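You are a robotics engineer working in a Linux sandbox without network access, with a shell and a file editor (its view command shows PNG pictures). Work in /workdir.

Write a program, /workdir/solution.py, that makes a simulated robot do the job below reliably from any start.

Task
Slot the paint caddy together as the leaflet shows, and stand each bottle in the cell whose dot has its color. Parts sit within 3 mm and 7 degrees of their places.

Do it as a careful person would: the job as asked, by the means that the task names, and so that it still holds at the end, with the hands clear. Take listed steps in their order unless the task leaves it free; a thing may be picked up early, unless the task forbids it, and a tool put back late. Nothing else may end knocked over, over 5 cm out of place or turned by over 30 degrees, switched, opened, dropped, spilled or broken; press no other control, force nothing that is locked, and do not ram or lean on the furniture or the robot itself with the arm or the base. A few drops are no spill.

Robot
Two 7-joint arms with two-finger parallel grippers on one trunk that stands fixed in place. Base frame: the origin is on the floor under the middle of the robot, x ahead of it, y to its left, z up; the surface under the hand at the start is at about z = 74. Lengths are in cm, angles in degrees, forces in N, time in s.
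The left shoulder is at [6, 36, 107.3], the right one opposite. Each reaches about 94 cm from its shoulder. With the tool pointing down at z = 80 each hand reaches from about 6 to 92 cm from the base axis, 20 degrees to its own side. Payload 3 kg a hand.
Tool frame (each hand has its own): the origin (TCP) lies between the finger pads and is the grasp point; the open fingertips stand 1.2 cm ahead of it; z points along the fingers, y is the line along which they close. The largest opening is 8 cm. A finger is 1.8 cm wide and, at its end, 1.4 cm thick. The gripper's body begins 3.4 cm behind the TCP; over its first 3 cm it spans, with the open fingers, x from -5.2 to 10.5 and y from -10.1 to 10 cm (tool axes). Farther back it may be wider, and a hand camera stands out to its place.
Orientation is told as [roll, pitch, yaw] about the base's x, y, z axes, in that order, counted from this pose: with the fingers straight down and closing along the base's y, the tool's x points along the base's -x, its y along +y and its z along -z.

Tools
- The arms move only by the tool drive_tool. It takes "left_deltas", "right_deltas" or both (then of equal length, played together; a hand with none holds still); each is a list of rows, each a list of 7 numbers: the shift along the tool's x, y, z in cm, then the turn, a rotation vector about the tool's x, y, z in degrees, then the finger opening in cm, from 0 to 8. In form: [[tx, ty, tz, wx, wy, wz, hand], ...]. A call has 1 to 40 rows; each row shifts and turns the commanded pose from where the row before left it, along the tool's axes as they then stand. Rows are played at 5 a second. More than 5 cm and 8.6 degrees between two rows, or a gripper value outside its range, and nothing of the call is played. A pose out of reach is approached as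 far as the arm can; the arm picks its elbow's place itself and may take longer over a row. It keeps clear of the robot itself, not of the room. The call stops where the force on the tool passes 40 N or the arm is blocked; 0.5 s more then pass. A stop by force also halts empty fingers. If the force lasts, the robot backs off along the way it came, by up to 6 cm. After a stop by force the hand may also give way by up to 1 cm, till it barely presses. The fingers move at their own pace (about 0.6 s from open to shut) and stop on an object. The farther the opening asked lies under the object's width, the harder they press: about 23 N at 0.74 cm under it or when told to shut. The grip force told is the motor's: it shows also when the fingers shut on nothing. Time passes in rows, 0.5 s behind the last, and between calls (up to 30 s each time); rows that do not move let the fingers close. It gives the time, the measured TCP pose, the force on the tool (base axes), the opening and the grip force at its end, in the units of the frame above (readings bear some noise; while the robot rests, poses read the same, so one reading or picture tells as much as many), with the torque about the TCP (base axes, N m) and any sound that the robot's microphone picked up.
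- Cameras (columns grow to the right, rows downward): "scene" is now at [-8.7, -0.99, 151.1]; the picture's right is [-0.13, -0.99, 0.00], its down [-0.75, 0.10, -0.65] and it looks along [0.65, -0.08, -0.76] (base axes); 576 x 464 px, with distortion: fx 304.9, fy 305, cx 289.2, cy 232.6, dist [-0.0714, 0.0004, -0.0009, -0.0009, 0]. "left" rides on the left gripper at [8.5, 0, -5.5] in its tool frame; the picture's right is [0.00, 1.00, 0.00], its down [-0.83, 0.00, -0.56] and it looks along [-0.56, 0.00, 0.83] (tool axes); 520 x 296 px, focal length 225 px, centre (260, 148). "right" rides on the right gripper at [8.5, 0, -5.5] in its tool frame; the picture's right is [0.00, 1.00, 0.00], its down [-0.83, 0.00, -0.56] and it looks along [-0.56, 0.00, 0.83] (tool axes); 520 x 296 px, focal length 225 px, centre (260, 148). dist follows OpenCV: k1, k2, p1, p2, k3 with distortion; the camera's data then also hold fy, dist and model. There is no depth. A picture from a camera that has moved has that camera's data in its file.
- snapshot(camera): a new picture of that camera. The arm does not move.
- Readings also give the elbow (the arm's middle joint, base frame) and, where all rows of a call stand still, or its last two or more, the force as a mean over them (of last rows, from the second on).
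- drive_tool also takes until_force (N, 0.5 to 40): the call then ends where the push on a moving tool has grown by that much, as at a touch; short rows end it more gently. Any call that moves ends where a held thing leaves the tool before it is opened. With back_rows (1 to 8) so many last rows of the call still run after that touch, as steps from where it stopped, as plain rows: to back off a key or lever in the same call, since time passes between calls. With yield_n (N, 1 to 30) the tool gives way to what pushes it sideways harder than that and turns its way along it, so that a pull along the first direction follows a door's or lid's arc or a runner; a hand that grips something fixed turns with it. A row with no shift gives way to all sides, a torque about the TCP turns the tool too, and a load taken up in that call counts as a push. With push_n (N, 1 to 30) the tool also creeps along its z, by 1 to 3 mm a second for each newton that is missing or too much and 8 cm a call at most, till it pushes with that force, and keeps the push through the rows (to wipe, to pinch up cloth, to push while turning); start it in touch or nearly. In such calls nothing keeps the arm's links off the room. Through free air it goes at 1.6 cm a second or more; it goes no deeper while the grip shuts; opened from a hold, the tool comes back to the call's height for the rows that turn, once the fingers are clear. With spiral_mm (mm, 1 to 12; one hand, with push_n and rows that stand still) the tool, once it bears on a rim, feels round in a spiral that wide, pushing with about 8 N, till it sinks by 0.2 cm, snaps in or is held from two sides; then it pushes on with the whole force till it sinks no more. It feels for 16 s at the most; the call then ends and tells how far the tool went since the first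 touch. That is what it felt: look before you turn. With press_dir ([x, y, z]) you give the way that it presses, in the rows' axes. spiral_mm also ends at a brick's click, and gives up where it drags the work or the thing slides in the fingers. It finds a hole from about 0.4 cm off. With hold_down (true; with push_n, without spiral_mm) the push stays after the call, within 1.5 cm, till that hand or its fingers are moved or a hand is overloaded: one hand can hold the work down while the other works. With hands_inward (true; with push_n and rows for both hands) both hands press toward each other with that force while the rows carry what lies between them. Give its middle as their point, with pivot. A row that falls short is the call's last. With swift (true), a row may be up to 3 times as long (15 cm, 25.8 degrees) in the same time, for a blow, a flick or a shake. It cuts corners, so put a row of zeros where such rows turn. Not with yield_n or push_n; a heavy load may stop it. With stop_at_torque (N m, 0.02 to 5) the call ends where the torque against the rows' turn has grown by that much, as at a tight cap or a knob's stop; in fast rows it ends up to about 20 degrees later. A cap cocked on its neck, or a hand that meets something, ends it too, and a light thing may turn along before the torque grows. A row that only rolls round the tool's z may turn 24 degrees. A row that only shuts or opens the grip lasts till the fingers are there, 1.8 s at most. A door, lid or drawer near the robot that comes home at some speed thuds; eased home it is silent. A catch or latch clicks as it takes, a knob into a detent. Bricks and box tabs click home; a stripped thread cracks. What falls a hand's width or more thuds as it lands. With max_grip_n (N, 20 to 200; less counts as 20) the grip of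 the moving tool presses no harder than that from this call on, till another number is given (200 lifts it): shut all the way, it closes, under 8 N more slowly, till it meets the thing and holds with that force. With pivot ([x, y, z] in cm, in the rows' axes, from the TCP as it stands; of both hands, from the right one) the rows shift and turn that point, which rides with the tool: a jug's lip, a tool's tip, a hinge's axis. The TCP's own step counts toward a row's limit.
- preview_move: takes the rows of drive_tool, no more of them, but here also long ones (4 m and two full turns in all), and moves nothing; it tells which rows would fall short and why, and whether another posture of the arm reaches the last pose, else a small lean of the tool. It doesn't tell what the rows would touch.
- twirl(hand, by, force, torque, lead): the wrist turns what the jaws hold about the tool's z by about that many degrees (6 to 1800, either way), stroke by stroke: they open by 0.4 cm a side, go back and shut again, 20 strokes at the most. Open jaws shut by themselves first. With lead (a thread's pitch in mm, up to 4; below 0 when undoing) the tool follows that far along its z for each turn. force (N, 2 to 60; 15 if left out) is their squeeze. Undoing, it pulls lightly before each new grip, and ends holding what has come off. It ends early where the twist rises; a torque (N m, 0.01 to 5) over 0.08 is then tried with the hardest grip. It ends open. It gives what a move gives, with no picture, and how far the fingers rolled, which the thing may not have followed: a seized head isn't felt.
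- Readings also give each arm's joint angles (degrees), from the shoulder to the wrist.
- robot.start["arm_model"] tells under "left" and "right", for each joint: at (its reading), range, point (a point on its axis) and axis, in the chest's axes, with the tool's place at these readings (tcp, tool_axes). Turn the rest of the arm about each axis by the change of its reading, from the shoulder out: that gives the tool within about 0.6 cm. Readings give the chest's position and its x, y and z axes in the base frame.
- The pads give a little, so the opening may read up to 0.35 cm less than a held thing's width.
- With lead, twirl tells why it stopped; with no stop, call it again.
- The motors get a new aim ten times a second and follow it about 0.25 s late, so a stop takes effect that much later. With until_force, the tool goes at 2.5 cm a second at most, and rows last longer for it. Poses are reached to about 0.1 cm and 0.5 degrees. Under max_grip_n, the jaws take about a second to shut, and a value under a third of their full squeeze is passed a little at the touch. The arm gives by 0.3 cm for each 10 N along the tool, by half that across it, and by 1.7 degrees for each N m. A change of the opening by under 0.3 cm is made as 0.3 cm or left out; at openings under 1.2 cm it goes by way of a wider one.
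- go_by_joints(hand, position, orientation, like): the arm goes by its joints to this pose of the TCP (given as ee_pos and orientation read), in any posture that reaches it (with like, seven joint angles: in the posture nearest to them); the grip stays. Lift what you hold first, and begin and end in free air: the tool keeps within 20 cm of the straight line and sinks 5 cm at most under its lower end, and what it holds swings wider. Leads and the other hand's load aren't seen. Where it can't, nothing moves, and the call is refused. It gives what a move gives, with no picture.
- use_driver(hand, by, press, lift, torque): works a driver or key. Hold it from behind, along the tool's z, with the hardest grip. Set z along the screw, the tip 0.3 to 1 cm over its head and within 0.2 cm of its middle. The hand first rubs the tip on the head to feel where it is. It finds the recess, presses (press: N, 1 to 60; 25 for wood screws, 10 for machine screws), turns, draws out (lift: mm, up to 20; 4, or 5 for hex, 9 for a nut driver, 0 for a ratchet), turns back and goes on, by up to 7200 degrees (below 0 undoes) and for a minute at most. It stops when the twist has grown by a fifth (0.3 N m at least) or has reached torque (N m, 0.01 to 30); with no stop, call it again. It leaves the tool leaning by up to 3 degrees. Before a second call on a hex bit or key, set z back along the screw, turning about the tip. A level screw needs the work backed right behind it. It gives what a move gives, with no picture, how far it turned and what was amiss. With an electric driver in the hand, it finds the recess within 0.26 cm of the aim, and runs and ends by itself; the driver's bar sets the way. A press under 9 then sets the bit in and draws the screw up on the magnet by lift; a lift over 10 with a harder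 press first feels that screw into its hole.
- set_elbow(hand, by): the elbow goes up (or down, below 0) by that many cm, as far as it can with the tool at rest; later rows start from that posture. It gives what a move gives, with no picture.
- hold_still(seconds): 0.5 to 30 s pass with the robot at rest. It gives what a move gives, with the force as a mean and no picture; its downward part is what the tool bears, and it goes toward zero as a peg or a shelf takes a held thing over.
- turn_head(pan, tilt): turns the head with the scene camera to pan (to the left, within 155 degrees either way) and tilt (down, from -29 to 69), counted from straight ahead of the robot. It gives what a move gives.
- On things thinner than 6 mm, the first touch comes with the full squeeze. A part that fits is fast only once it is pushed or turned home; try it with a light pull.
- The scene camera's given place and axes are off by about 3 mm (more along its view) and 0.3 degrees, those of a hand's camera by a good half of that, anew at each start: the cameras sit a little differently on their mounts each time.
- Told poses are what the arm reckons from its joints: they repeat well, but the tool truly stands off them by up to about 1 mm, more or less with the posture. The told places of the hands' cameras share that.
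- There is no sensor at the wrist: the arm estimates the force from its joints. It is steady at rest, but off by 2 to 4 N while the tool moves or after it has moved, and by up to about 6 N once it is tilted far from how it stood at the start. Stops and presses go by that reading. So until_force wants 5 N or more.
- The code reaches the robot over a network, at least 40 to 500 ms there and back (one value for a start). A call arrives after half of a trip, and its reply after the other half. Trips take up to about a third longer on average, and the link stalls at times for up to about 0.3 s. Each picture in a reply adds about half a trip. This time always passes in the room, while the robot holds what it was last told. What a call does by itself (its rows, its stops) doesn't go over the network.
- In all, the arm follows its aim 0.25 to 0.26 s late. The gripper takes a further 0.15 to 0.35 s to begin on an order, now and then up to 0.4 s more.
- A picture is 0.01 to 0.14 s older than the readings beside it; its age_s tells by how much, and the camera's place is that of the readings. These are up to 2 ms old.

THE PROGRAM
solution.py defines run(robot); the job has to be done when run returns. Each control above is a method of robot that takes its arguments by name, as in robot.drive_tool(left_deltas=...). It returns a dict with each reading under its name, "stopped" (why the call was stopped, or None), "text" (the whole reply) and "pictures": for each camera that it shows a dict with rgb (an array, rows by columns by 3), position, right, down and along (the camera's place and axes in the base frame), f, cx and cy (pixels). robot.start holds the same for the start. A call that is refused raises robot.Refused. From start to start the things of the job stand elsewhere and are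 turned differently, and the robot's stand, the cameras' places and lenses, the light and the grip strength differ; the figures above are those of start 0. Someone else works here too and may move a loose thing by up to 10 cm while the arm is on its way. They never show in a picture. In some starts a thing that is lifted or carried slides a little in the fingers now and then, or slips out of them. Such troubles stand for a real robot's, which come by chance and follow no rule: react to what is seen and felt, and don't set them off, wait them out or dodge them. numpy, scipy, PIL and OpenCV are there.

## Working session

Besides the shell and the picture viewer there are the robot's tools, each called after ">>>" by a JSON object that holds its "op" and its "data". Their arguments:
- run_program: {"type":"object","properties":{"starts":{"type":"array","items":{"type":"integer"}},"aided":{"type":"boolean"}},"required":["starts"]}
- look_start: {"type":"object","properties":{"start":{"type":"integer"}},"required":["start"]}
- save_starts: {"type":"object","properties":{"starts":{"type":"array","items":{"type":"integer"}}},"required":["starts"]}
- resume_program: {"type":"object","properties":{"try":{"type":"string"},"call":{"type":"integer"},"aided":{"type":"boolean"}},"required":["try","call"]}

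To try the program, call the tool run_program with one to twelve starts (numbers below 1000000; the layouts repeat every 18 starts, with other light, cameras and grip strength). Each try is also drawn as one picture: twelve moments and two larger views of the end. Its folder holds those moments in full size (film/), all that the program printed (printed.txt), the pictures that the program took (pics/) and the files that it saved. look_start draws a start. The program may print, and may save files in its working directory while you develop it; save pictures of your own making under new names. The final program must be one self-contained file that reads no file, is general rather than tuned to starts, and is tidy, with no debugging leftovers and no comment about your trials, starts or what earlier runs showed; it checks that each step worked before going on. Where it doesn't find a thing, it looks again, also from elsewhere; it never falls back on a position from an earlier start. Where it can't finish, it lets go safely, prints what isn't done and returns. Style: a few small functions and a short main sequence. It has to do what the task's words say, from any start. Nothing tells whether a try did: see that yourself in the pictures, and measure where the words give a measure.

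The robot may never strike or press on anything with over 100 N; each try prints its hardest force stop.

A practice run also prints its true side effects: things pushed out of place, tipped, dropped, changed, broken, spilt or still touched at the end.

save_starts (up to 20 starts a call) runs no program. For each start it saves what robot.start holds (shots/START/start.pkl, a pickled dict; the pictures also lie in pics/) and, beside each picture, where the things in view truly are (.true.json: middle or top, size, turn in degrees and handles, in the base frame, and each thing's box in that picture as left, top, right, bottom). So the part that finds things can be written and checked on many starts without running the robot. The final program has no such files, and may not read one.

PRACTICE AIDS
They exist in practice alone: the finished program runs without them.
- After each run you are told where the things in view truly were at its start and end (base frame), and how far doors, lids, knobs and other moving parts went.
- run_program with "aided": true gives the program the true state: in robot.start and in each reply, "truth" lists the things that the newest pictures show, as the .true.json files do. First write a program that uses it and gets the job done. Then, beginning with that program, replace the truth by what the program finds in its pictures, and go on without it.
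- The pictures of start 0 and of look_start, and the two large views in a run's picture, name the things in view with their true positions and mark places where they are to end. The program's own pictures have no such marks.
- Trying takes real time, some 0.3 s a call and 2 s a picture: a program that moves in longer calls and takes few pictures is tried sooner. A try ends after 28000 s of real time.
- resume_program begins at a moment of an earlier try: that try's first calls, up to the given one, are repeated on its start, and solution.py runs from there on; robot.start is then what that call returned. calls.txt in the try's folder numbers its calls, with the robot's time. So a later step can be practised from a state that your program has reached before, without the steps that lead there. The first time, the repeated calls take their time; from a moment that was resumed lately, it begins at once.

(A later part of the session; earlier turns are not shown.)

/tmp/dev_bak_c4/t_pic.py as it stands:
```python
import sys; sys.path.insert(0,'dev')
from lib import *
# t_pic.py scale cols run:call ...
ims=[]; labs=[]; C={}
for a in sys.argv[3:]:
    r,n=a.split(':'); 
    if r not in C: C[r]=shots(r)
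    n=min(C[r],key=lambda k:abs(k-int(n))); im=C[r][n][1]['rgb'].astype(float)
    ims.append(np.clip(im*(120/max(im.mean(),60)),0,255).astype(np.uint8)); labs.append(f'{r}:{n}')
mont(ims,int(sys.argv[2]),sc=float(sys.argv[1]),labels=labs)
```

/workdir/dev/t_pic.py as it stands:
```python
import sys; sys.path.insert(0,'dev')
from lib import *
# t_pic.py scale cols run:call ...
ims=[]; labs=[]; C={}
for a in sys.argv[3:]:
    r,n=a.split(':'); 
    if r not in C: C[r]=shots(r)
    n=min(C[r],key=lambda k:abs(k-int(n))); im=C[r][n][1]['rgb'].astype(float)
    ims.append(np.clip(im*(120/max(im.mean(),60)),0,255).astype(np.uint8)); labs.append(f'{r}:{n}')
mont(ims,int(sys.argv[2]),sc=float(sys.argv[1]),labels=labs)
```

>>> {"op": "run_program", "data": {"starts": [163,154,151,115,105,100,70,117,110,94,91,102]}}

```text
start 163: the program ran to its end; ended at 1197 s after 552 calls; force stops 0; side effects: none; picture: runs/030_start163/film.png
truly, at the start (base frame, cm): short caddy divider middle [61.7, 13.5, 77.7], turned 0.0 degrees; short caddy divider middle [76.7, 13.5, 77.7], turned 0.0 degrees; short caddy divider middle [61.7, 18.0, 77.7], turned 0.0 degrees; short caddy divider middle [76.7, 18.0, 77.7], turned 0.0 degrees; short caddy divider middle [61.7, 22.5, 77.7], turned 0.0 degrees; short caddy divider middle [76.7, 22.5, 77.7], turned 0.0 degrees; long caddy side middle [69.9, 27.0, 77.3], turned 0.0 degrees; long caddy side middle [69.9, 31.5, 77.3], turned 0.0 degrees; caddy handle panel middle [82.4, -8.0, 82.2], turned -90.0 degrees; sealed red acrylic bottle middle [63.1, -36.4, 79.9], turned -140.0 degrees; sealed orange acrylic bottle middle [59.4, -24.0, 79.9], turned -86.0 degrees; sealed yellow acrylic bottle middle [61.6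, -51.6, 75.7], turned -179.0 degrees; sealed green acrylic bottle middle [55.6, -38.8, 79.9], turned -178.0 degrees; sealed teal acrylic bottle middle [53.1, -24.5, 79.9], turned 75.0 degrees; sealed blue acrylic bottle middle [83.8, -32.7, 79.9], turned -166.0 degrees; sealed purple acrylic bottle middle [84.1, -26.7, 79.9], turned 97.0 degrees
truly, at the end (base frame, cm): short caddy divider middle [69.5, -16.0, 78.3], turned 0.0 degrees; short caddy divider middle [69.5, -11.6, 78.3], turned 1.0 degrees; short caddy divider middle [69.4, -7.2, 78.3], turned 1.0 degrees; short caddy divider middle [69.4, -2.8, 78.3], turned 1.0 degrees; short caddy divider middle [69.4, 1.6, 78.3], turned 1.0 degrees; short caddy divider middle [69.3, 6.0, 78.3], turned 1.0 degrees; long caddy side middle [73.8, -5.0, 78.7], turned -90.0 degrees; long caddy side middle [65.0, -5.1, 78.7], turned -90.0 degrees; caddy handle panel middle [69.4, -5.0, 83.6], turned -89.0 degrees; sealed red acrylic bottle middle [67.1, 3.6, 81.3], turned -20.0 degrees; sealed orange acrylic bottle middle [67.2, -0.5, 81.3], turned 63.0 degrees; sealed yellow acrylic bottle middle [67.4, -5.1, 81.3], turned -41.0 degrees; sealed green acrylic bottle middle [67.3, -9.4, 81.3], turned 152.0 degrees; sealed teal acrylic bottle middle [67.1, -13.8, 81.3], turned -168.0 degrees; sealed blue acrylic bottle middle [71.6, 3.8, 81.3], turned -166.0 degrees; sealed purple acrylic bottle middle [71.6, -0.6, 81.3], turned 37.0 degrees
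Setback: the divider slipped out of the fingers
The caddy is built, and each bottle stands in the cell of its colour.

start 154: the program ran to its end; ended at 1154 s after 533 calls; force stops 0; side effects: none; picture: runs/030_start154/film.png
truly, at the start (base frame, cm): short caddy divider middle [61.7, 13.5, 77.7], turned 0.0 degrees; short caddy divider middle [76.7, 13.5, 77.7], turned 0.0 degrees; short caddy divider middle [61.7, 18.0, 77.7], turned 0.0 degrees; short caddy divider middle [76.7, 18.0, 77.7], turned 0.0 degrees; short caddy divider middle [61.7, 22.5, 77.7], turned 0.0 degrees; short caddy divider middle [76.7, 22.5, 77.7], turned 0.0 degrees; long caddy side middle [69.9, 27.0, 77.3], turned 0.0 degrees; long caddy side middle [69.9, 31.5, 77.3], turned 0.0 degrees; caddy handle panel middle [82.4, -8.0, 82.2], turned -90.0 degrees; sealed red acrylic bottle middle [55.5, -4.0, 79.9], turned 84.0 degrees; sealed orange acrylic bottle middle [57.6, -29.8, 79.9], turned 100.0 degrees; sealed yellow acrylic bottle middle [84.1, -38.6, 79.9], turned -104.0 degrees; sealed green acrylic bottle middle [64.4, -52.1, 75.7], turned -179.0 degrees; sealed teal acrylic bottle middle [82.4, -33.0, 79.9], turned 23.0 degrees; sealed blue acrylic bottle middle [74.2, -23.6, 79.9], turned 141.0 degrees; sealed purple acrylic bottle middle [73.4, -31.2, 79.9], turned -51.0 degrees
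truly, at the end (base frame, cm): short caddy divider middle [69.7, -11.7, 78.3], turned 0.0 degrees; short caddy divider middle [69.7, -16.1, 78.3], turned 0.0 degrees; short caddy divider middle [69.7, -2.9, 78.3], turned 0.0 degrees; short caddy divider middle [69.7, -7.3, 78.3], turned -180.0 degrees; short caddy divider middle [69.7, 5.9, 78.3], turned 0.0 degrees; short caddy divider middle [69.7, 1.5, 78.3], turned 0.0 degrees; long caddy side middle [74.1, -5.1, 78.7], turned 90.0 degrees; long caddy side middle [65.2, -5.1, 78.7], turned -90.0 degrees; caddy handle panel middle [69.7, -5.1, 83.6], turned -90.0 degrees; sealed red acrylic bottle middle [67.2, 3.8, 81.3], turned 174.0 degrees; sealed orange acrylic bottle middle [67.5, -0.7, 81.3], turned 10.0 degrees; sealed yellow acrylic bottle middle [67.5, -5.1, 81.3], turned -134.0 degrees; sealed green acrylic bottle middle [67.6, -9.6, 81.3], turned -25.0 degrees; sealed teal acrylic bottle middle [67.5, -14.0, 81.3], turned 83.0 degrees; sealed blue acrylic bottle middle [71.8, 3.8, 81.3], turned 111.0 degrees; sealed purple acrylic bottle middle [71.9, -0.8, 81.3], turned -111.0 degrees
Setback: the divider slipped out of the fingers
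The caddy is built, and each bottle stands in the cell of its colour.

start 151: the program ran to its end; ended at 1627 s after 779 calls; force stops 0; side effects: none; picture: runs/030_start151/film.png
truly, at the start (base frame, cm): short caddy divider middle [66.7, 13.5, 77.7], turned 0.0 degrees; short caddy divider middle [81.7, 13.5, 77.7], turned 0.0 degrees; short caddy divider middle [66.7, 18.0, 77.7], turned 0.0 degrees; short caddy divider middle [81.7, 18.0, 77.7], turned 0.0 degrees; short caddy divider middle [66.7, 22.5, 77.7], turned 0.0 degrees; short caddy divider middle [81.7, 22.5, 77.7], turned 0.0 degrees; long caddy side middle [74.9, 27.0, 77.3], turned 0.0 degrees; long caddy side middle [74.9, 31.5, 77.3], turned 0.0 degrees; caddy handle panel middle [87.4, -8.0, 82.2], turned -90.0 degrees; sealed red acrylic bottle middle [58.5, -1.2, 79.9], turned -16.0 degrees; sealed orange acrylic bottle middle [69.1, -29.3, 79.9], turned 126.0 degrees; sealed yellow acrylic bottle middle [76.1, -52.1, 75.7], turned -177.0 degrees; sealed green acrylic bottle middle [65.8, -43.5, 79.9], turned 86.0 degrees; sealed teal acrylic bottle middle [87.9, -26.5, 79.9], turned -11.0 degrees; sealed blue acrylic bottle middle [63.9, -16.0, 79.9], turned -163.0 degrees; sealed purple acrylic bottle middle [80.8, -22.7, 79.9], turned -58.0 degrees
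truly, at the end (base frame, cm): short caddy divider middle [74.4, -11.7, 78.3], turned 0.0 degrees; short caddy divider middle [74.4, -16.1, 78.3], turned 0.0 degrees; short caddy divider middle [74.4, -2.9, 78.3], turned 180.0 degrees; short caddy divider middle [74.4, -7.3, 78.3], turned 0.0 degrees; short caddy divider middle [74.4, 1.5, 78.3], turned 0.0 degrees; short caddy divider middle [74.4, 5.9, 78.3], turned 0.0 degrees; long caddy side middle [78.8, -5.2, 78.7], turned -90.0 degrees; long caddy side middle [70.0, -5.2, 78.7], turned -90.0 degrees; caddy handle panel middle [74.4, -5.2, 83.6], turned -90.0 degrees; sealed red acrylic bottle middle [72.3, 3.5, 81.3], turned -133.0 degrees; sealed orange acrylic bottle middle [72.2, -0.7, 81.3], turned -84.0 degrees; sealed yellow acrylic bottle middle [72.3, -5.1, 81.3], turned 170.0 degrees; sealed green acrylic bottle middle [72.3, -9.5, 81.3], turned 57.0 degrees; sealed teal acrylic bottle middle [72.4, -13.9, 81.3], turned 19.0 degrees; sealed blue acrylic bottle middle [76.6, 3.6, 81.3], turned 167.0 degrees; sealed purple acrylic bottle middle [76.8, -0.8, 81.3], turned -122.0 degrees
Setback: the divider slipped out of the fingers
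Setback: the right hand was stopped (stopped in row 17 (right hand): the held thing left the tool; the commanded pose is now the measured one)
The caddy is built, and each bottle stands in the cell of its colour.

start 115: the program ran to its end; ended at 1524 s after 698 calls; force stops 0; side effects: none; picture: runs/030_start115/film.png
truly, at the start (base frame, cm): short caddy divider middle [66.7, 13.5, 77.7], turned 0.0 degrees; short caddy divider middle [81.7, 13.5, 77.7], turned 0.0 degrees; short caddy divider middle [66.7, 18.0, 77.7], turned 0.0 degrees; short caddy divider middle [81.7, 18.0, 77.7], turned 0.0 degrees; short caddy divider middle [66.7, 22.5, 77.7], turned 0.0 degrees; short caddy divider middle [81.7, 22.5, 77.7], turned 0.0 degrees; long caddy side middle [74.9, 27.0, 77.3], turned 0.0 degrees; long caddy side middle [74.9, 31.5, 77.3], turned 0.0 degrees; caddy handle panel middle [87.4, -8.0, 82.2], turned -90.0 degrees; sealed red acrylic bottle middle [58.5, -1.2, 79.9], turned -16.0 degrees; sealed orange acrylic bottle middle [69.1, -29.3, 79.9], turned 126.0 degrees; sealed yellow acrylic bottle middle [76.1, -52.1, 75.7], turned -177.0 degrees; sealed green acrylic bottle middle [65.8, -43.5, 79.9], turned 86.0 degrees; sealed teal acrylic bottle middle [87.9, -26.5, 79.9], turned -11.0 degrees; sealed blue acrylic bottle middle [63.9, -16.0, 79.9], turned -163.0 degrees; sealed purple acrylic bottle middle [80.8, -22.7, 79.9], turned -59.0 degrees
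truly, at the end (base frame, cm): short caddy divider middle [74.5, -11.7, 78.3], turned 0.0 degrees; short caddy divider middle [74.5, -16.1, 78.3], turned 0.0 degrees; short caddy divider middle [74.5, -2.9, 78.3], turned 0.0 degrees; short caddy divider middle [74.5, -7.3, 78.3], turned 0.0 degrees; short caddy divider middle [74.4, 5.9, 78.3], turned -180.0 degrees; short caddy divider middle [74.5, 1.5, 78.3], turned 0.0 degrees; long caddy side middle [78.9, -5.1, 78.7], turned -90.0 degrees; long caddy side middle [70.0, -5.1, 78.7], turned -90.0 degrees; caddy handle panel middle [74.5, -5.1, 83.6], turned -90.0 degrees; sealed red acrylic bottle middle [72.0, 3.7, 81.3], turned 77.0 degrees; sealed orange acrylic bottle middle [72.3, -0.7, 81.3], turned 96.0 degrees; sealed yellow acrylic bottle middle [72.3, -5.1, 81.3], turned -107.0 degrees; sealed green acrylic bottle middle [72.3, -9.5, 81.3], turned 56.0 degrees; sealed teal acrylic bottle middle [72.3, -13.9, 81.3], turned 18.0 degrees; sealed blue acrylic bottle middle [76.6, 3.8, 81.3], turned 137.0 degrees; sealed purple acrylic bottle middle [76.7, -0.6, 81.3], turned -119.0 degrees
Setback: the divider slipped out of the fingers
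Setback: the divider slipped out of the fingers
Setback: the handle is not home in its place
Setback: the bottle slipped out of the fingers
The caddy is built, and each bottle stands in the cell of its colour.

start 105: the program ran to its end; ended at 972 s after 488 calls; force stops 0; side effects: none; picture: runs/030_start105/film.png
truly, at the start (base frame, cm): short caddy divider middle [51.7, 18.5, 77.7], turned 0.0 degrees; short caddy divider middle [66.7, 18.5, 77.7], turned 0.0 degrees; short caddy divider middle [51.7, 23.0, 77.7], turned 0.0 degrees; short caddy divider middle [66.7, 23.0, 77.7], turned 0.0 degrees; short caddy divider middle [51.7, 27.5, 77.7], turned 0.0 degrees; short caddy divider middle [66.7, 27.5, 77.7], turned 0.0 degrees; long caddy side middle [59.9, 32.0, 77.3], turned 0.0 degrees; long caddy side middle [59.9, 36.5, 77.3], turned 0.0 degrees; caddy handle panel middle [72.4, -3.0, 82.2], turned -90.0 degrees; sealed red acrylic bottle middle [48.0, 5.1, 79.9], turned -162.0 degrees; sealed orange acrylic bottle middle [49.4, -19.0, 79.9], turned -86.0 degrees; sealed yellow acrylic bottle middle [64.0, -43.8, 79.0], turned 167.0 degrees; sealed green acrylic bottle middle [49.7, -37.6, 79.9], turned 30.0 degrees; sealed teal acrylic bottle middle [47.6, -25.3, 79.9], turned -64.0 degrees; sealed blue acrylic bottle middle [71.1, -19.5, 79.9], turned 76.0 degrees; sealed purple acrylic bottle middle [82.5, -30.9, 75.7], turned -88.0 degrees
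truly, at the end (base frame, cm): short caddy divider middle [59.4, -6.5, 78.3], turned -180.0 degrees; short caddy divider middle [59.4, -10.9, 78.3], turned 0.0 degrees; short caddy divider middle [59.4, 2.3, 78.3], turned 0.0 degrees; short caddy divider middle [59.4, -2.1, 78.3], turned 0.0 degrees; short caddy divider middle [59.4, 6.7, 78.3], turned 0.0 degrees; short caddy divider middle [59.4, 11.1, 78.3], turned 0.0 degrees; long caddy side middle [63.8, 0.1, 78.7], turned 90.0 degrees; long caddy side middle [55.0, 0.1, 78.7], turned -90.0 degrees; caddy handle panel middle [59.4, 0.1, 83.6], turned -90.0 degrees; sealed red acrylic bottle middle [57.2, 9.0, 81.3], turned -42.0 degrees; sealed orange acrylic bottle middle [57.3, 4.6, 81.3], turned -26.0 degrees; sealed yellow acrylic bottle middle [57.2, 0.1, 81.3], turned 107.0 degrees; sealed green acrylic bottle middle [57.0, -4.2, 81.3], turned 150.0 degrees; sealed teal acrylic bottle middle [57.2, -8.7, 81.3], turned -124.0 degrees; sealed blue acrylic bottle middle [61.6, 9.1, 81.3], turned 43.0 degrees; sealed purple acrylic bottle middle [61.6, 4.5, 81.3], turned 21.0 degrees
The caddy is built, and each bottle stands in the cell of its colour.

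start 100: the program ran to its end; ended at 1116 s after 569 calls; force stops 0; side effects: none; picture: runs/030_start100/film.png
truly, at the start (base frame, cm): short caddy divider middle [61.7, 13.5, 77.7], turned 0.0 degrees; short caddy divider middle [76.7, 13.5, 77.7], turned 0.0 degrees; short caddy divider middle [61.7, 18.0, 77.7], turned 0.0 degrees; short caddy divider middle [76.7, 18.0, 77.7], turned 0.0 degrees; short caddy divider middle [61.7, 22.5, 77.7], turned 0.0 degrees; short caddy divider middle [76.7, 22.5, 77.7], turned 0.0 degrees; long caddy side middle [69.9, 27.0, 77.3], turned 0.0 degrees; long caddy side middle [69.9, 31.5, 77.3], turned 0.0 degrees; caddy handle panel middle [82.4, -8.0, 82.2], turned -90.0 degrees; sealed red acrylic bottle middle [55.5, -4.0, 79.9], turned 84.0 degrees; sealed orange acrylic bottle middle [57.6, -29.8, 79.9], turned 100.0 degrees; sealed yellow acrylic bottle middle [84.1, -38.6, 79.9], turned -104.0 degrees; sealed green acrylic bottle middle [64.4, -52.1, 75.7], turned -179.0 degrees; sealed teal acrylic bottle middle [82.4, -33.0, 79.9], turned 23.0 degrees; sealed blue acrylic bottle middle [74.2, -23.6, 79.9], turned 141.0 degrees; sealed purple acrylic bottle middle [73.4, -31.2, 79.9], turned -51.0 degrees
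truly, at the end (base frame, cm): short caddy divider middle [69.5, -11.7, 78.3], turned 0.0 degrees; short caddy divider middle [69.5, -16.1, 78.3], turned 0.0 degrees; short caddy divider middle [69.5, -2.9, 78.3], turned 180.0 degrees; short caddy divider middle [69.5, -7.3, 78.3], turned 0.0 degrees; short caddy divider middle [69.5, 1.5, 78.3], turned 0.0 degrees; short caddy divider middle [69.5, 5.9, 78.3], turned 0.0 degrees; long caddy side middle [73.9, -5.1, 78.7], turned -90.0 degrees; long caddy side middle [65.1, -5.1, 78.7], turned -90.0 degrees; caddy handle panel middle [69.5, -5.1, 83.6], turned -90.0 degrees; sealed red acrylic bottle middle [67.2, 3.7, 81.3], turned 174.0 degrees; sealed orange acrylic bottle middle [67.5, -0.7, 81.3], turned 10.0 degrees; sealed yellow acrylic bottle middle [67.4, -5.1, 81.3], turned -129.0 degrees; sealed green acrylic bottle middle [67.3, -9.5, 81.3], turned 172.0 degrees; sealed teal acrylic bottle middle [67.3, -13.9, 81.3], turned 113.0 degrees; sealed blue acrylic bottle middle [71.7, 3.7, 81.3], turned 111.0 degrees; sealed purple acrylic bottle middle [71.8, -0.7, 81.3], turned -111.0 degrees
Setback: the bottle slipped out of the fingers
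Setback: the right hand was stopped (stopped in row 6 (right hand): the held thing left the tool; the commanded pose is now the measured one)
The caddy is built, and each bottle stands in the cell of its colour.

start 70: the program ran to its end; ended at 1234 s after 603 calls; force stops 0; side effects: none; picture: runs/030_start70/film.png
truly, at the start (base frame, cm): short caddy divider middle [46.7, 13.5, 77.7], turned 0.0 degrees; short caddy divider middle [61.7, 13.5, 77.7], turned 0.0 degrees; short caddy divider middle [46.7, 18.0, 77.7], turned 0.0 degrees; short caddy divider middle [61.7, 18.0, 77.7], turned 0.0 degrees; short caddy divider middle [46.7, 22.5, 77.7], turned 0.0 degrees; short caddy divider middle [61.7, 22.5, 77.7], turned 0.0 degrees; long caddy side middle [54.9, 27.0, 77.3], turned 0.0 degrees; long caddy side middle [54.9, 31.5, 77.3], turned 0.0 degrees; caddy handle panel middle [67.4, -8.0, 82.2], turned -90.0 degrees; sealed red acrylic bottle middle [39.4, -31.5, 79.9], turned 99.0 degrees; sealed orange acrylic bottle middle [43.7, -23.1, 79.9], turned -27.0 degrees; sealed yellow acrylic bottle middle [55.5, -40.5, 79.9], turned 180.0 degrees; sealed green acrylic bottle middle [47.1, -42.3, 79.9], turned 40.0 degrees; sealed teal acrylic bottle middle [64.9, -35.7, 79.9], turned 1.0 degrees; sealed blue acrylic bottle middle [65.4, -27.0, 79.9], turned -67.0 degrees; sealed purple acrylic bottle middle [40.0, -7.4, 79.9], turned -43.0 degrees
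truly, at the end (base frame, cm): short caddy divider middle [54.4, -11.6, 78.3], turned 180.0 degrees; short caddy divider middle [54.4, -16.0, 78.3], turned 0.0 degrees; short caddy divider middle [54.4, -2.8, 78.3], turned 180.0 degrees; short caddy divider middle [54.4, -7.2, 78.3], turned 0.0 degrees; short caddy divider middle [54.4, 6.0, 78.3], turned 0.0 degrees; short caddy divider middle [54.4, 1.6, 78.3], turned 0.0 degrees; long caddy side middle [58.8, -5.0, 78.7], turned 90.0 degrees; long caddy side middle [50.0, -5.0, 78.7], turned 90.0 degrees; caddy handle panel middle [54.4, -5.0, 83.6], turned -90.0 degrees; sealed red acrylic bottle middle [52.2, 3.8, 81.3], turned -111.0 degrees; sealed orange acrylic bottle middle [52.2, -0.6, 81.3], turned 62.0 degrees; sealed yellow acrylic bottle middle [52.4, -5.0, 81.3], turned 77.0 degrees; sealed green acrylic bottle middle [52.2, -9.4, 81.3], turned 10.0 degrees; sealed teal acrylic bottle middle [52.1, -13.7, 81.3], turned 151.0 degrees; sealed blue acrylic bottle middle [56.6, 3.9, 81.3], turned -97.0 degrees; sealed purple acrylic bottle middle [56.8, -0.5, 81.3], turned -133.0 degrees
Setback: the side slipped out of the fingers
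Setback: the bottle slipped out of the fingers
The caddy is built, and each bottle stands in the cell of its colour.

start 117: the program ran to its end; ended at 1255 s after 526 calls; force stops 0; side effects: none; picture: runs/030_start117/film.png
truly, at the start (base frame, cm): short caddy divider middle [56.7, 13.5, 77.7], turned 0.0 degrees; short caddy divider middle [71.7, 13.5, 77.7], turned 0.0 degrees; short caddy divider middle [56.7, 18.0, 77.7], turned 0.0 degrees; short caddy divider middle [71.7, 18.0, 77.7], turned 0.0 degrees; short caddy divider middle [56.7, 22.5, 77.7], turned 0.0 degrees; short caddy divider middle [71.7, 22.5, 77.7], turned 0.0 degrees; long caddy side middle [64.9, 27.0, 77.3], turned 0.0 degrees; long caddy side middle [64.9, 31.5, 77.3], turned 0.0 degrees; caddy handle panel middle [77.4, -8.0, 82.2], turned -90.0 degrees; sealed red acrylic bottle middle [49.0, -35.1, 79.9], turned -65.0 degrees; sealed orange acrylic bottle middle [54.4, -24.0, 79.9], turned -86.0 degrees; sealed yellow acrylic bottle middle [58.2, -43.1, 79.9], turned -14.0 degrees; sealed green acrylic bottle middle [65.8, -51.0, 79.0], turned -114.0 degrees; sealed teal acrylic bottle middle [78.5, -32.3, 79.9], turned -168.0 degrees; sealed blue acrylic bottle middle [75.5, -25.8, 79.9], turned -29.0 degrees; sealed purple acrylic bottle middle [51.4, -15.6, 79.9], turned -28.0 degrees
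truly, at the end (base frame, cm): short caddy divider middle [64.4, -11.7, 78.3], turned 0.0 degrees; short caddy divider middle [64.4, -16.1, 78.3], turned 0.0 degrees; short caddy divider middle [64.4, -7.3, 78.3], turned 0.0 degrees; short caddy divider middle [64.4, -2.9, 78.3], turned 0.0 degrees; short caddy divider middle [64.4, 1.5, 78.3], turned 0.0 degrees; short caddy divider middle [64.4, 5.9, 78.3], turned 0.0 degrees; long caddy side middle [68.8, -5.0, 78.7], turned -90.0 degrees; long caddy side middle [60.0, -5.1, 78.7], turned -90.0 degrees; caddy handle panel middle [64.4, -5.1, 83.6], turned -90.0 degrees; sealed red acrylic bottle middle [62.2, 3.7, 81.3], turned 48.0 degrees; sealed orange acrylic bottle middle [62.2, -0.7, 81.3], turned 33.0 degrees; sealed yellow acrylic bottle middle [62.3, -5.0, 81.3], turned -103.0 degrees; sealed green acrylic bottle middle [62.4, -9.5, 81.3], turned -144.0 degrees; sealed teal acrylic bottle middle [62.2, -13.8, 81.3], turned -17.0 degrees; sealed blue acrylic bottle middle [66.6, 3.8, 81.3], turned -89.0 degrees; sealed purple acrylic bottle middle [66.7, -0.7, 81.3], turned -117.0 degrees
Setback: the bottle slipped out of the fingers
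The caddy is built, and each bottle stands in the cell of its colour.

start 110: the program ran to its end; ended at 1743 s after 861 calls; force stops 0; side effects: none; picture: runs/030_start110/film.png
truly, at the start (base frame, cm): short caddy divider middle [51.7, 13.5, 77.7], turned 0.0 degrees; short caddy divider middle [66.7, 13.5, 77.7], turned 0.0 degrees; short caddy divider middle [51.7, 18.0, 77.7], turned 0.0 degrees; short caddy divider middle [66.7, 18.0, 77.7], turned 0.0 degrees; short caddy divider middle [51.7, 22.5, 77.7], turned 0.0 degrees; short caddy divider middle [66.7, 22.5, 77.7], turned 0.0 degrees; long caddy side middle [59.9, 27.0, 77.3], turned 0.0 degrees; long caddy side middle [59.9, 31.5, 77.3], turned 0.0 degrees; caddy handle panel middle [72.4, -8.0, 82.2], turned -90.0 degrees; sealed red acrylic bottle middle [43.2, -3.7, 79.9], turned 123.0 degrees; sealed orange acrylic bottle middle [53.2, -23.9, 79.9], turned 124.0 degrees; sealed yellow acrylic bottle middle [58.0, -52.4, 79.0], turned 38.0 degrees; sealed green acrylic bottle middle [62.0, -52.6, 75.7], turned 180.0 degrees; sealed teal acrylic bottle middle [81.1, -33.6, 75.7], turned 90.0 degrees; sealed blue acrylic bottle middle [48.5, -10.9, 79.9], turned 11.0 degrees; sealed purple acrylic bottle middle [47.6, -31.2, 79.9], turned 85.0 degrees
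truly, at the end (base frame, cm): short caddy divider middle [59.5, -11.6, 78.3], turned -180.0 degrees; short caddy divider middle [59.5, -16.0, 78.3], turned -180.0 degrees; short caddy divider middle [59.5, -2.8, 78.3], turned -180.0 degrees; short caddy divider middle [59.5, -7.2, 78.3], turned -180.0 degrees; short caddy divider middle [59.4, 5.9, 78.3], turned 0.0 degrees; short caddy divider middle [59.5, 1.5, 78.3], turned 0.0 degrees; long caddy side middle [63.9, -5.0, 78.7], turned 90.0 degrees; long caddy side middle [55.1, -5.1, 78.7], turned 90.0 degrees; caddy handle panel middle [59.5, -5.0, 83.6], turned -90.0 degrees; sealed red acrylic bottle middle [57.0, 3.6, 81.3], turned -175.0 degrees; sealed orange acrylic bottle middle [57.5, -0.6, 81.3], turned 4.0 degrees; sealed yellow acrylic bottle middle [57.3, -5.0, 81.3], turned -173.0 degrees; sealed green acrylic bottle middle [57.3, -9.4, 81.3], turned -51.0 degrees; sealed teal acrylic bottle middle [57.3, -13.9, 81.3], turned -12.0 degrees; sealed blue acrylic bottle middle [61.6, 3.9, 81.3], turned 12.0 degrees; sealed purple acrylic bottle middle [61.7, -0.6, 81.3], turned 25.0 degrees
Setback: the right hand did not get where it should
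Setback: the right hand did not get where it should
Setback: the right hand did not get where it should
Setback: the right hand did not get where it should
Setback: the bottle slipped out of the fingers
The caddy is built, and each bottle stands in the cell of its colour.

start 94: the program ran to its end; ended at 1121 s after 522 calls; force stops 0; side effects: none; picture: runs/030_start94/film.png
truly, at the start (base frame, cm): short caddy divider middle [61.7, 18.5, 77.7], turned 0.0 degrees; short caddy divider middle [76.7, 18.5, 77.7], turned 0.0 degrees; short caddy divider middle [61.7, 23.0, 77.7], turned 0.0 degrees; short caddy divider middle [76.7, 23.0, 77.7], turned 0.0 degrees; short caddy divider middle [61.7, 27.5, 77.7], turned 0.0 degrees; short caddy divider middle [76.7, 27.5, 77.7], turned 0.0 degrees; long caddy side middle [69.9, 32.0, 77.3], turned 0.0 degrees; long caddy side middle [69.9, 36.5, 77.3], turned 0.0 degrees; caddy handle panel middle [82.4, -3.0, 82.2], turned -90.0 degrees; sealed red acrylic bottle middle [54.2, -7.4, 79.9], turned 157.0 degrees; sealed orange acrylic bottle middle [57.7, -13.0, 79.9], turned -165.0 degrees; sealed yellow acrylic bottle middle [65.3, -39.5, 79.9], turned -160.0 degrees; sealed green acrylic bottle middle [75.7, -35.1, 79.9], turned -114.0 degrees; sealed teal acrylic bottle middle [78.3, -27.5, 79.9], turned 80.0 degrees; sealed blue acrylic bottle middle [84.3, -21.5, 79.9], turned 73.0 degrees; sealed purple acrylic bottle middle [92.2, -31.1, 75.7], turned -87.0 degrees
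truly, at the end (base frame, cm): short caddy divider middle [69.6, -6.7, 78.3], turned -180.0 degrees; short caddy divider middle [69.6, -11.1, 78.3], turned 0.0 degrees; short caddy divider middle [69.5, 2.1, 78.3], turned 0.0 degrees; short caddy divider middle [69.5, -2.3, 78.3], turned 0.0 degrees; short caddy divider middle [69.4, 10.9, 78.3], turned 0.0 degrees; short caddy divider middle [69.5, 6.5, 78.3], turned 0.0 degrees; long caddy side middle [73.9, -0.1, 78.7], turned 90.0 degrees; long caddy side middle [65.1, -0.1, 78.7], turned -90.0 degrees; caddy handle panel middle [69.5, -0.1, 83.6], turned -90.0 degrees; sealed red acrylic bottle middle [67.2, 8.7, 81.3], turned -148.0 degrees; sealed orange acrylic bottle middle [67.4, 4.4, 81.3], turned 105.0 degrees; sealed yellow acrylic bottle middle [67.5, -0.1, 81.3], turned 170.0 degrees; sealed green acrylic bottle middle [67.3, -4.4, 81.3], turned -172.0 degrees; sealed teal acrylic bottle middle [67.2, -8.8, 81.3], turned -90.0 degrees; sealed blue acrylic bottle middle [71.6, 8.9, 81.3], turned 73.0 degrees; sealed purple acrylic bottle middle [71.8, 4.3, 81.3], turned -94.0 degrees
Setback: the bottle slipped out of the fingers
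The caddy is built, and each bottle stands in the cell of its colour.

start 91: the program ran to its end; ended at 1424 s after 685 calls; force stops 0; side effects: none; picture: runs/030_start91/film.png
truly, at the start (base frame, cm): short caddy divider middle [61.7, 13.5, 77.7], turned 0.0 degrees; short caddy divider middle [76.7, 13.5, 77.7], turned 0.0 degrees; short caddy divider middle [61.7, 18.0, 77.7], turned 0.0 degrees; short caddy divider middle [76.7, 18.0, 77.7], turned 0.0 degrees; short caddy divider middle [61.7, 22.5, 77.7], turned 0.0 degrees; short caddy divider middle [76.7, 22.5, 77.7], turned 0.0 degrees; long caddy side middle [69.9, 27.0, 77.3], turned 0.0 degrees; long caddy side middle [69.9, 31.5, 77.3], turned 0.0 degrees; caddy handle panel middle [82.4, -8.0, 82.2], turned -90.0 degrees; sealed red acrylic bottle middle [63.1, -36.4, 79.9], turned -140.0 degrees; sealed orange acrylic bottle middle [59.4, -24.0, 79.9], turned -86.0 degrees; sealed yellow acrylic bottle middle [61.6, -51.6, 75.7], turned -179.0 degrees; sealed green acrylic bottle middle [55.6, -38.8, 79.9], turned -178.0 degrees; sealed teal acrylic bottle middle [53.1, -24.5, 79.9], turned 75.0 degrees; sealed blue acrylic bottle middle [83.8, -32.7, 79.9], turned -166.0 degrees; sealed purple acrylic bottle middle [84.1, -26.7, 79.9], turned 97.0 degrees
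truly, at the end (base frame, cm): short caddy divider middle [69.4, -11.6, 78.3], turned 0.0 degrees; short caddy divider middle [69.4, -16.0, 78.3], turned 0.0 degrees; short caddy divider middle [69.4, -2.8, 78.3], turned 0.0 degrees; short caddy divider middle [69.4, -7.2, 78.3], turned 0.0 degrees; short caddy divider middle [69.4, 6.0, 78.3], turned 0.0 degrees; short caddy divider middle [69.4, 1.6, 78.3], turned 0.0 degrees; long caddy side middle [73.8, -5.0, 78.7], turned 90.0 degrees; long caddy side middle [65.1, -5.1, 78.7], turned -90.0 degrees; caddy handle panel middle [69.5, -5.1, 83.6], turned -90.0 degrees; sealed red acrylic bottle middle [67.2, 3.7, 81.3], turned -50.0 degrees; sealed orange acrylic bottle middle [67.2, -0.6, 81.3], turned 64.0 degrees; sealed yellow acrylic bottle middle [67.3, -5.1, 81.3], turned 52.0 degrees; sealed green acrylic bottle middle [67.3, -9.5, 81.3], turned 152.0 degrees; sealed teal acrylic bottle middle [67.4, -14.0, 81.3], turned -169.0 degrees; sealed blue acrylic bottle middle [71.7, 3.9, 81.3], turned -166.0 degrees; sealed purple acrylic bottle middle [71.7, -0.6, 81.3], turned -53.0 degrees
Setback: the side slipped out of the fingers
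Setback: the bottle slipped out of the fingers
Setback: the right hand was stopped (stopped in row 16 (right hand): the held thing left the tool; the commanded pose is now the measured one)
The caddy is built, and each bottle stands in the cell of its colour.

start 102: the program ran to its end; ended at 1348 s after 667 calls; force stops 0; side effects: none; picture: runs/030_start102/film.png
truly, at the start (base frame, cm): short caddy divider middle [56.7, 23.5, 77.7], turned 0.0 degrees; short caddy divider middle [71.7, 23.5, 77.7], turned 0.0 degrees; short caddy divider middle [56.7, 28.0, 77.7], turned 0.0 degrees; short caddy divider middle [71.7, 28.0, 77.7], turned 0.0 degrees; short caddy divider middle [56.7, 32.5, 77.7], turned 0.0 degrees; short caddy divider middle [71.7, 32.5, 77.7], turned 0.0 degrees; long caddy side middle [64.9, 37.0, 77.3], turned 0.0 degrees; long caddy side middle [64.9, 41.5, 77.3], turned 0.0 degrees; caddy handle panel middle [77.4, 2.0, 82.2], turned -90.0 degrees; sealed red acrylic bottle middle [51.3, 12.8, 79.9], turned 120.0 degrees; sealed orange acrylic bottle middle [52.7, -12.3, 79.9], turned 8.0 degrees; sealed yellow acrylic bottle middle [60.0, -28.0, 79.9], turned -33.0 degrees; sealed green acrylic bottle middle [52.7, -31.8, 79.9], turned 97.0 degrees; sealed teal acrylic bottle middle [68.9, -27.9, 79.9], turned 90.0 degrees; sealed blue acrylic bottle middle [86.4, -22.0, 75.7], turned 90.0 degrees; sealed purple acrylic bottle middle [74.6, -15.2, 79.9], turned -164.0 degrees
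truly, at the end (base frame, cm): short caddy divider middle [64.5, -6.0, 78.3], turned 0.0 degrees; short caddy divider middle [64.5, -1.6, 78.3], turned 0.0 degrees; short caddy divider middle [64.5, 2.8, 78.3], turned 0.0 degrees; short caddy divider middle [64.5, 7.2, 78.3], turned 0.0 degrees; short caddy divider middle [64.5, 11.6, 78.3], turned 0.0 degrees; short caddy divider middle [64.5, 16.0, 78.3], turned -180.0 degrees; long caddy side middle [68.9, 5.0, 78.7], turned -90.0 degrees; long caddy side middle [60.1, 5.0, 78.7], turned -90.0 degrees; caddy handle panel middle [64.5, 5.0, 83.6], turned -90.0 degrees; sealed red acrylic bottle middle [62.3, 13.8, 81.3], turned 180.0 degrees; sealed orange acrylic bottle middle [62.3, 9.5, 81.3], turned 98.0 degrees; sealed yellow acrylic bottle middle [62.3, 5.0, 81.3], turned -93.0 degrees; sealed green acrylic bottle middle [62.3, 0.6, 81.3], turned 37.0 degrees; sealed teal acrylic bottle middle [62.3, -3.7, 81.3], turned -150.0 degrees; sealed blue acrylic bottle middle [66.8, 13.8, 81.3], turned -75.0 degrees; sealed purple acrylic bottle middle [66.8, 9.5, 81.3], turned 137.0 degrees
Setback: the divider slipped out of the fingers
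Setback: the left hand was stopped (stopped in row 5 (left hand): the held thing left the tool; the commanded pose is now the measured one)
Setback: the hand met something on its way to the bottle
The caddy is built, and each bottle stands in the cell of its colour.
```

```bash
cd /workdir && cp dev/final_a.py solution.py; grep -E "TAKE|TROUBLE|unwind" runs/030_start110/notes.txt | sed -n '10,40p' | cut -c1-190; for n in $(grep "did not get" runs/030_start110/notes.txt | sed 's/^\[\([0-9]*\) .*/\1/'); do grep -E "^($((n-1))|$n) " runs/030_start110/moves.txt | cut -c1-380; done
```

```text
[234 500]   unwind right [23.0, -3.9, -16.2, 118.8, -1.2, 64.9, 7.2] [ 59. -30. 110.]
[264 553] TAKE bottle  [  0.19 -17.91   3.42] right cost 15.5 grip [ 0.  0.  9.  0. -0.  0.] 2.5 pick [  0.  -0.   0. -30.] put [ 0. -0.  0. 60.] 74.9
[273 581] TROUBLE the right hand did not get where it should
[287 611]   unwind right [3.8, -3.7, 2.6, 118.5, 0.2, 65.1, 6.2] [ 59. -30. 110.]
[317 663] TAKE bottle  [  0.19 -17.89   3.45] left cost 15.6 grip [  0.   0.   9.   0. -12.   0.] 2.5 pick [ -6. -10.   0. -30.] put [ -10.    6.    0. -120.] 74.9
[334 707] TAKE divider  [ 7.33 18.43  1.3 ] right cost 3.9 grip [ 0.  0.  5.  0. 12.  0.] 0.6 pick [ -0. -12.   0. 180.] put [-0. 12.  0. -0.] 75.7
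[363 765] TAKE divider  [-7.75 18.46  1.5 ] left cost 5.6 grip [ 0.  0.  5.  0. -0.  0.] 0.6 pick [ 0.  0. -0. -1.] put [   0.    0.   -0. -180.] 75.5
[400 826] TAKE divider  [ 7.24 23.04  1.47] left cost 3.9 grip [ 0.  0.  5.  0. -0.  0.] 0.6 pick [ 0.  0. -0. -0.] put [  -0.   -0.    0. -180.] 75.5
[430 880] TAKE divider  [-7.83 23.03  1.48] right cost 3.9 grip [ 0.  0.  5.  0. -0.  0.] 0.6 pick [ -0.  -0.   0. 180.] put [-0. -0.  0.  0.] 75.5
[459 939] TAKE divider  [ 7.18 27.47  1.42] left cost 3.6 grip [ 0.  0.  5.  0. -0.  0.] 0.6 pick [ 0. -0.  0. -0.] put [ 0. -0.  0.  0.] 75.5
[477 972] TAKE divider  [-7.82 27.57  1.52] left cost 3.8 grip [ 0.  0.  5.  0. 12.  0.] 0.6 pick [-0. 12.  0.  1.] put [-0. 12.  0.  0.] 75.5
[494 998] TAKE side  [ 0.39 32.03  1.03] left cost 5.7 grip [-9.  0.  4.  0. -0.  0.] 0.6 pick [  -0.    0.    0. -180.] put [  0.  -0.   0. -90.] 76.3
[516 1039] TAKE side  [ 0.37 36.56  1.18] left cost 4.7 grip [-4.  0.  4.  0. -0.  0.] 0.6 pick [  -0.    0.    0. -180.] put [ -0.  -0.   0. -90.] 76.3
[535 1075] TAKE handle  [12.86 -2.84  5.94] right cost 2.4 grip [ 0.  0. 14.  0. -0.  0.] 0.6 pick [ 0. -0.  0. 90.] put [ 0. -0.  0. 90.] 76.3
[556 1113] TAKE bottle  [-10.99  -5.86   3.58] right cost 4.0 grip [ 0.  0.  9.  0. 12.  0.] 2.5 pick [-6. 10.  0. 30.] put [-6. 10.  0. 30.] 76.3
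[573 1147] TAKE bottle  [-16.3    1.28   3.61] right cost 2.7 grip [ 0.  0.  9.  0. -0.  0.] 2.5 pick [ 0. -0.  0. 90.] put [  0.   0.  -0. 150.] 76.3
[590 1180] TAKE bottle  [ -6.34 -18.83   3.6 ] right cost 6.2 grip [  0.   0.   9.   0. -12.   0.] 2.5 pick [ 10.   6.  -0. 120.] put [  0. -12.   0.   1.] 78.4
[607 1217] TAKE bottle  [  3.14 -24.77   3.6 ] right cost 5.3 grip [ 0.  0.  9.  0. 12.  0.] 2.5 pick [-10.   6.   0.  60.] put [-0. 12.  0.  0.] 76.3
[624 1250] TAKE bottle  [-11.87 -26.11   3.48] right cost 7.1 grip [ 0.  0.  9.  0. -0.  0.] 2.5 pick [-0. -0.  0. 60.] put [ 0. -0.  0.  0.] 78.5
[641 1284] TAKE bottle  [ -2.92 -27.54   3.56] right cost 6.8 grip [ 0.  0.  9.  0. -0.  0.] 2.5 pick [ 0. -0.  0. 60.] put [ 0.  0. -0.  0.] 78.4
[658 1316] TAKE bottle  [-16.09  34.03   3.54] right cost 6.0 grip [  0.   0.   9.   0. -12.   0.] 2.5 pick [12. -0.  0. 90.] put [  6.  11.  -0. 150.] 78.4
[676 1356] TAKE bottle  [ -1.47 -47.24   2.55] right cost 6.1 grip [  0.   0.   9.   0. -12.   0.] 2.5 pick [10. -6.  0. 60.] put [  0. -12.   0.   0.] 78.5
[685 1371] TROUBLE the bottle slipped out of the fingers
[719 1429] TAKE bottle  [ -1.54 -47.23   2.5 ] right cost 6.4 grip [ 0.  0.  9.  0. 12.  0.] 2.5 pick [-6. 10.  0. 30.] put [ -0. -12.   0. 180.] 78.5
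[737 1479] TAKE bottle  [ 11.87 -27.92   0.43] right cost 10.7 grip [ -0.   0.   7.   0. -50.   0.] 3.4 pick [ 35.  20.  -0. -60.] put [ 43.  25.  -0. 120.] 74.9
[759 1528] TAKE bottle  [-12.   -24.     3.51] right cost 3.4 grip [ 0.  0.  9.  0. -0.  0.] 2.5 pick [ 0. -0.  0. 60.] put [  0.   0.  -0. 210.] 76.4
[778 1570] TAKE bottle  [  2.57 -47.41  -0.61] right cost 6.9 grip [  -0.    0.    4.  113.   -0. -140.] 3.4 pick [12. -0.  0. 90.] put [  6.  10.  -0. 150.] 76.6
[795 1604] TAKE bottle  [-12.   -24.     0.23] right cost 9.2 grip [ -0.   0.   7.   0. -50.   0.] 3.4 pick [ 20.  35.  -0. -30.] put [ 43.  25.  -0. 120.] 74.9
[814 1646] TAKE bottle  [-12.   -24.     3.53] right cost 6.3 grip [  0.   0.   9.   0. -12.   0.] 2.5 pick [ 10.   6.  -0. 120.] put [  0. -12.   0.   0.] 78.5
108 231.3 drive r [51.04, 4.51, 88.38] [-0.1, 0.0, 91.1] F [-0.7, 0.0, -1.8] w 2.45 38.4 E [ 24 -26 132] q 22 26 21 115 -14 42 -40  
109 237.1 drive r [44.61, 25.78, 92.51] [0.0, 0.0, 115.7] F [0.3, 0.8, -1.2] w 2.45 37.6 E [ 25 -16 125] q 39 44 26 80 -20 61 -47  right hand out of reach, approached as far as the arm can: row 26 (row 26: the arm would meet the other arm; short by 0.6 cm and 1.0 degrees)
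162 344.3 drive r [51.0, 4.51, 88.37] [-0.1, 0.1, 61.4] F [-0.6, -0.1, -1.0] w 2.43 36.7 E [ 24 -26 132] q 21 26 22 115 -14 42 -10  
163 350.1 drive r [44.6, 25.64, 92.48] [-0.2, 0.0, 85.5] F [-0.6, -0.1, -1.4] w 2.43 36.4 E [ 25 -16 125] q 37 44 28 80 -22 61 -16  right hand out of reach, approached as far as the arm can: row 26 (row 26: the arm would meet the other arm; short by 0.8 cm and 1.0 degrees)
219 464.5 set_e r [46.96, 17.15, 92.43] [-0.1, 0.5, 115.6] F [-0.5, -0.1, -1.5] w 2.47 38.2 E [ 22 -19 130] q 41 31 13 98 -9 52 -58 {'hand': 'right', 'by': 30} right hand out of reach, approached as far as the arm can: row 1
220 467.5 drive r [44.34, 25.58, 92.36] [0.0, 0.5, 140.1] F [-0.2, 0.9, -0.8] w 2.47 37.6 E [ 23 -15 126] q 45 42 18 81 -14 60 -75  right hand out of reach, approached as far as the arm can: row 12 (row 12: the arm would meet the other arm; short by 0.8 cm and 2.0 degrees)
272 575.5 drive r [51.01, 4.46, 88.41] [0.0, 0.0, 17.4] F [-0.7, 1.0, -2.1] w 2.48 37.4 E [ 25 -26 132] q 18 26 25 115 -16 42 35  
273 581.3 drive r [44.43, 25.71, 92.43] [0.0, 0.0, 54.0] F [-0.8, 0.5, -2.3] w 2.48 38.5 E [ 26 -17 125] q 36 45 31 80 -24 62 16  right hand out of reach, approached as far as the arm can: row 26 (row 26: the arm would meet the other arm; short by 0.7 cm and 1.0 degrees)
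```

```bash
cd /workdir && grep -B9 -A9 "not home" runs/030_start115/notes.txt | cut -c1-210; echo; grep -A24 "left hand was stopped" runs/030_start102/notes.txt | grep -E "TAKE|TROUBLE|found|seen" | cut -c1-210;  grep -B4 -A14 "met something" runs/030_start102/notes.txt | grep -E "TAKE|TROUBLE|found|seen|loose" | cut -c1-210
```

```text
[381 828]   seen [ 0.23 -0.15  0.09  0.   -0.   -0.25] 0.61 
[385 834]   grip [ 0.04 -0.01  0.02  0.21 -0.01 -0.21] 0.76 
[388 841]   caddy [-0.03 -0.07  0.02  0.08  0.05 -0.1 ] 0.75 n 964
[388 841]   track [0.08 0.  ] [-0.   -0.   -0.07 -0.11  0.04  0.06] 0.49 0.74 
[390 843]   caddy [ 0.01 -0.02  0.02 -0.01  0.09 -0.08] 0.75 n 1015
[390 843]   track [-0.08  0.  ] [-0.   -0.    0.1  -0.11  0.21  0.05] 0.41 0.61 
[392 849]   push [0. 0. 0.] True left 0.27 [0.6, -0.6, 0.1]
[396 855]   caddy [-0.03 -0.07  0.04  0.06  0.01 -0.01] 0.69 n 731
[396 855]   confirm [-0.28  0.21  0.07  0.42  0.13 -0.11] 0.61
[396 855] TROUBLE the handle is not home in its place
[431 922] find_caddy [74.5  -5.16 76.35] 0.65
[431 922] loose b0.81 b0.79 b0.76 b0.76 b0.73 b0.80 b0.70 b0.71 b0.76 b0.57
[431 922] accept handle 0.22 0.20 0.17
[431 922]   found handle 0.62 [-0.01  0.17  7.66] [ 0. -0.  1.] [-1.  0.  0.] 
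[431 922] accept handle *0.62 0.32 0.30 0.28
[431 922] accept handle 0.62 0.32 0.30
[431 922] find_caddy [74.5  -5.16 76.34] 0.78
[431 922]   caddy [-0.   -0.01  0.04 -0.06  0.09 -0.01] 0.78 n 9142
[431 922] seats 0.66 0.61 0.61 0.58 0.60 0.61 0.72 0.72

[181 360] TROUBLE the left hand was stopped (stopped in row 5 (left hand): the held thing left the tool; the commanded pose is now the measured one)
[218 422]   found divider 0.64 [-5.45 20.85  0.58] [ 0.   -1.   -0.01] [ 0.   -0.01  1.  ] 
[218 422] TAKE divider FALLEN [-5.47 20.84  0.34] left cost 4.6 grip [  5.   1.   3. -90.  -0.   0.] 5.6 pick [ 0.  0. -0.  0.] put [-46.  14.   0.  32.] 85.8
[223 454]   seen [ 0.02 -0.05  0.01 -0.38  0.04  0.1 ] 0.69 
[548 1099] TAKE bottle  [ 21.73 -26.9   -0.54] right cost 6.7 grip [  -0.    0.    4.   -0. -102.   -0.] 3.4 pick [  0. -12.   0.   0.] put [12. -0.  0. 90.] 76.6
[550 1104]   seen [ 0.   -0.15 -0.03  0.04  0.    0.  ] 0.56 
[553 1109] TROUBLE the hand met something on its way to the bottle
[587 1169] loose b0.10
[587 1169]   found bottle 0.60 [ 21.84 -33.84  -0.38] [ 0.96 -0.28  0.  ] [0.28 0.96 0.  ] 
[587 1169] TAKE bottle  [ 21.75 -33.87  -0.58] right cost 6.4 grip [  -0.    0.    4.   -0. -102.   -0.] 3.4 pick [ -3. -12.   0. -16.] put [12. -0.  0. 90.] 76.6
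[589 1191]   seen [-0.07 -0.19 -0.11 -0.3  -0.    0.  ] 0.55 
```

```bash
cd /workdir && grep -E "^(549|55[0-7]) " runs/030_start102/moves.txt | cut -c1-330; python3 dev/t_pic.py 1.2 2 030_start102:550 030_start102:589;  grep -A3 "bottle  \[ 21" runs/020_start84/notes.txt | cut -c1-200
```

```text
549 1103.8 drive r [85.22, -22.02, 82.22] [0.0, -11.7, 0.2] F [-0.5, 0.7, -0.7] w 4.76 0.0 E [ 36 -27 115] q 20 61 -16 65 16 44 4  
551 1105.2 set_e r [85.22, -22.03, 82.24] [0.0, -11.7, 0.2] F [-1.5, 1.1, -0.2] w 4.76 0.0 E [ 37 -30 116] q 13 60 -4 65 1 44 10 {'hand': 'right', 'by': 30} right hand out of reach, approached as far as the arm can: row 1
552 1106.7 drive r [85.3, -22.12, 79.93] [-0.2, -12.1, -0.3] F [-1.3, 0.3, 0.6] w 4.76 0.2 E [ 37 -29 114] q 13 63 -4 64 1 42 11  
553 1109.0 drive r [85.43, -22.18, 77.76] [0.1, -12.3, -0.3] F [-0.3, 1.7, 2.0] w 4.76 0.0 E [ 38 -30 113] q 12 66 -4 62 1 40 11 {'until_force': 10} stopped in row 8 (right hand): the force on the tool changed by as much as was asked; the commanded pose now lies on the row's line, as far along as the tool got
554 1110.1 drive l [40.96, 49.88, 108.28] [0.1, 0.1, 0.3] F [-0.4, -0.8, -1.3] w 4.07 0.0 E [ -5  41 138] q 7 -34 -26 147 -16 66 -8  
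555 1111.7 drive l [40.93, 49.84, 112.26] [0.1, 0.1, 0.3] F [1.1, 0.0, -1.3] w 4.07 0.0 E [ -6  41 137] q 7 -36 -24 142 -15 72 -8  
556 1112.9 drive r [85.35, -22.16, 77.75] [0.3, -12.3, -0.4] F [-0.8, 2.3, 1.8] w 5.54 0.1 E [ 38 -30 113] q 12 65 -4 62 2 40 11  
557 1114.5 drive r [85.29, -22.12, 81.72] [0.1, -12.3, -0.3] F [-1.1, 1.3, -1.6] w 5.57 0.0 E [ 37 -30 116] q 13 60 -4 65 1 42 11  
[421 822] TAKE bottle  [ 21.76 -26.88  -0.56] right cost 6.7 grip [  -0.    0.    4.   -0. -102.   -0.] 3.4 pick [ -0. -12.   0.  -0.] put [12. -0.  0. 90.] 76.6
[423 827]   seen [-0.04 -0.11  0.03 -0.19  0.   -0.  ] 0.58 
[425 831] TROUBLE the hand met something on its way to the bottle
[460 897] find_caddy [64.48  4.98 76.28] 0.66
--
[460 897] TAKE bottle  [ 21.75 -26.91  -0.52] right cost 6.9 grip [  -0.    0.    2.   -0. -102.   -0.] 3.4 pick [ -0. -12.   0.  -0.] put [10. -6.  0. 60.] 76.6
[462 905]   seen [-0.06 -0.09 -0.01 -0.09 -0.    0.  ] 0.62 
[466 911]   grip [ 0.02 -0.02 -0.01 -0.03 -0.02 -0.  ] 3.31 
[470 920]   track [0. 0.] [ 0.02 -0.01 -0.02 -0.01 -0.23 -0.  ] 0.35 0.55 
```

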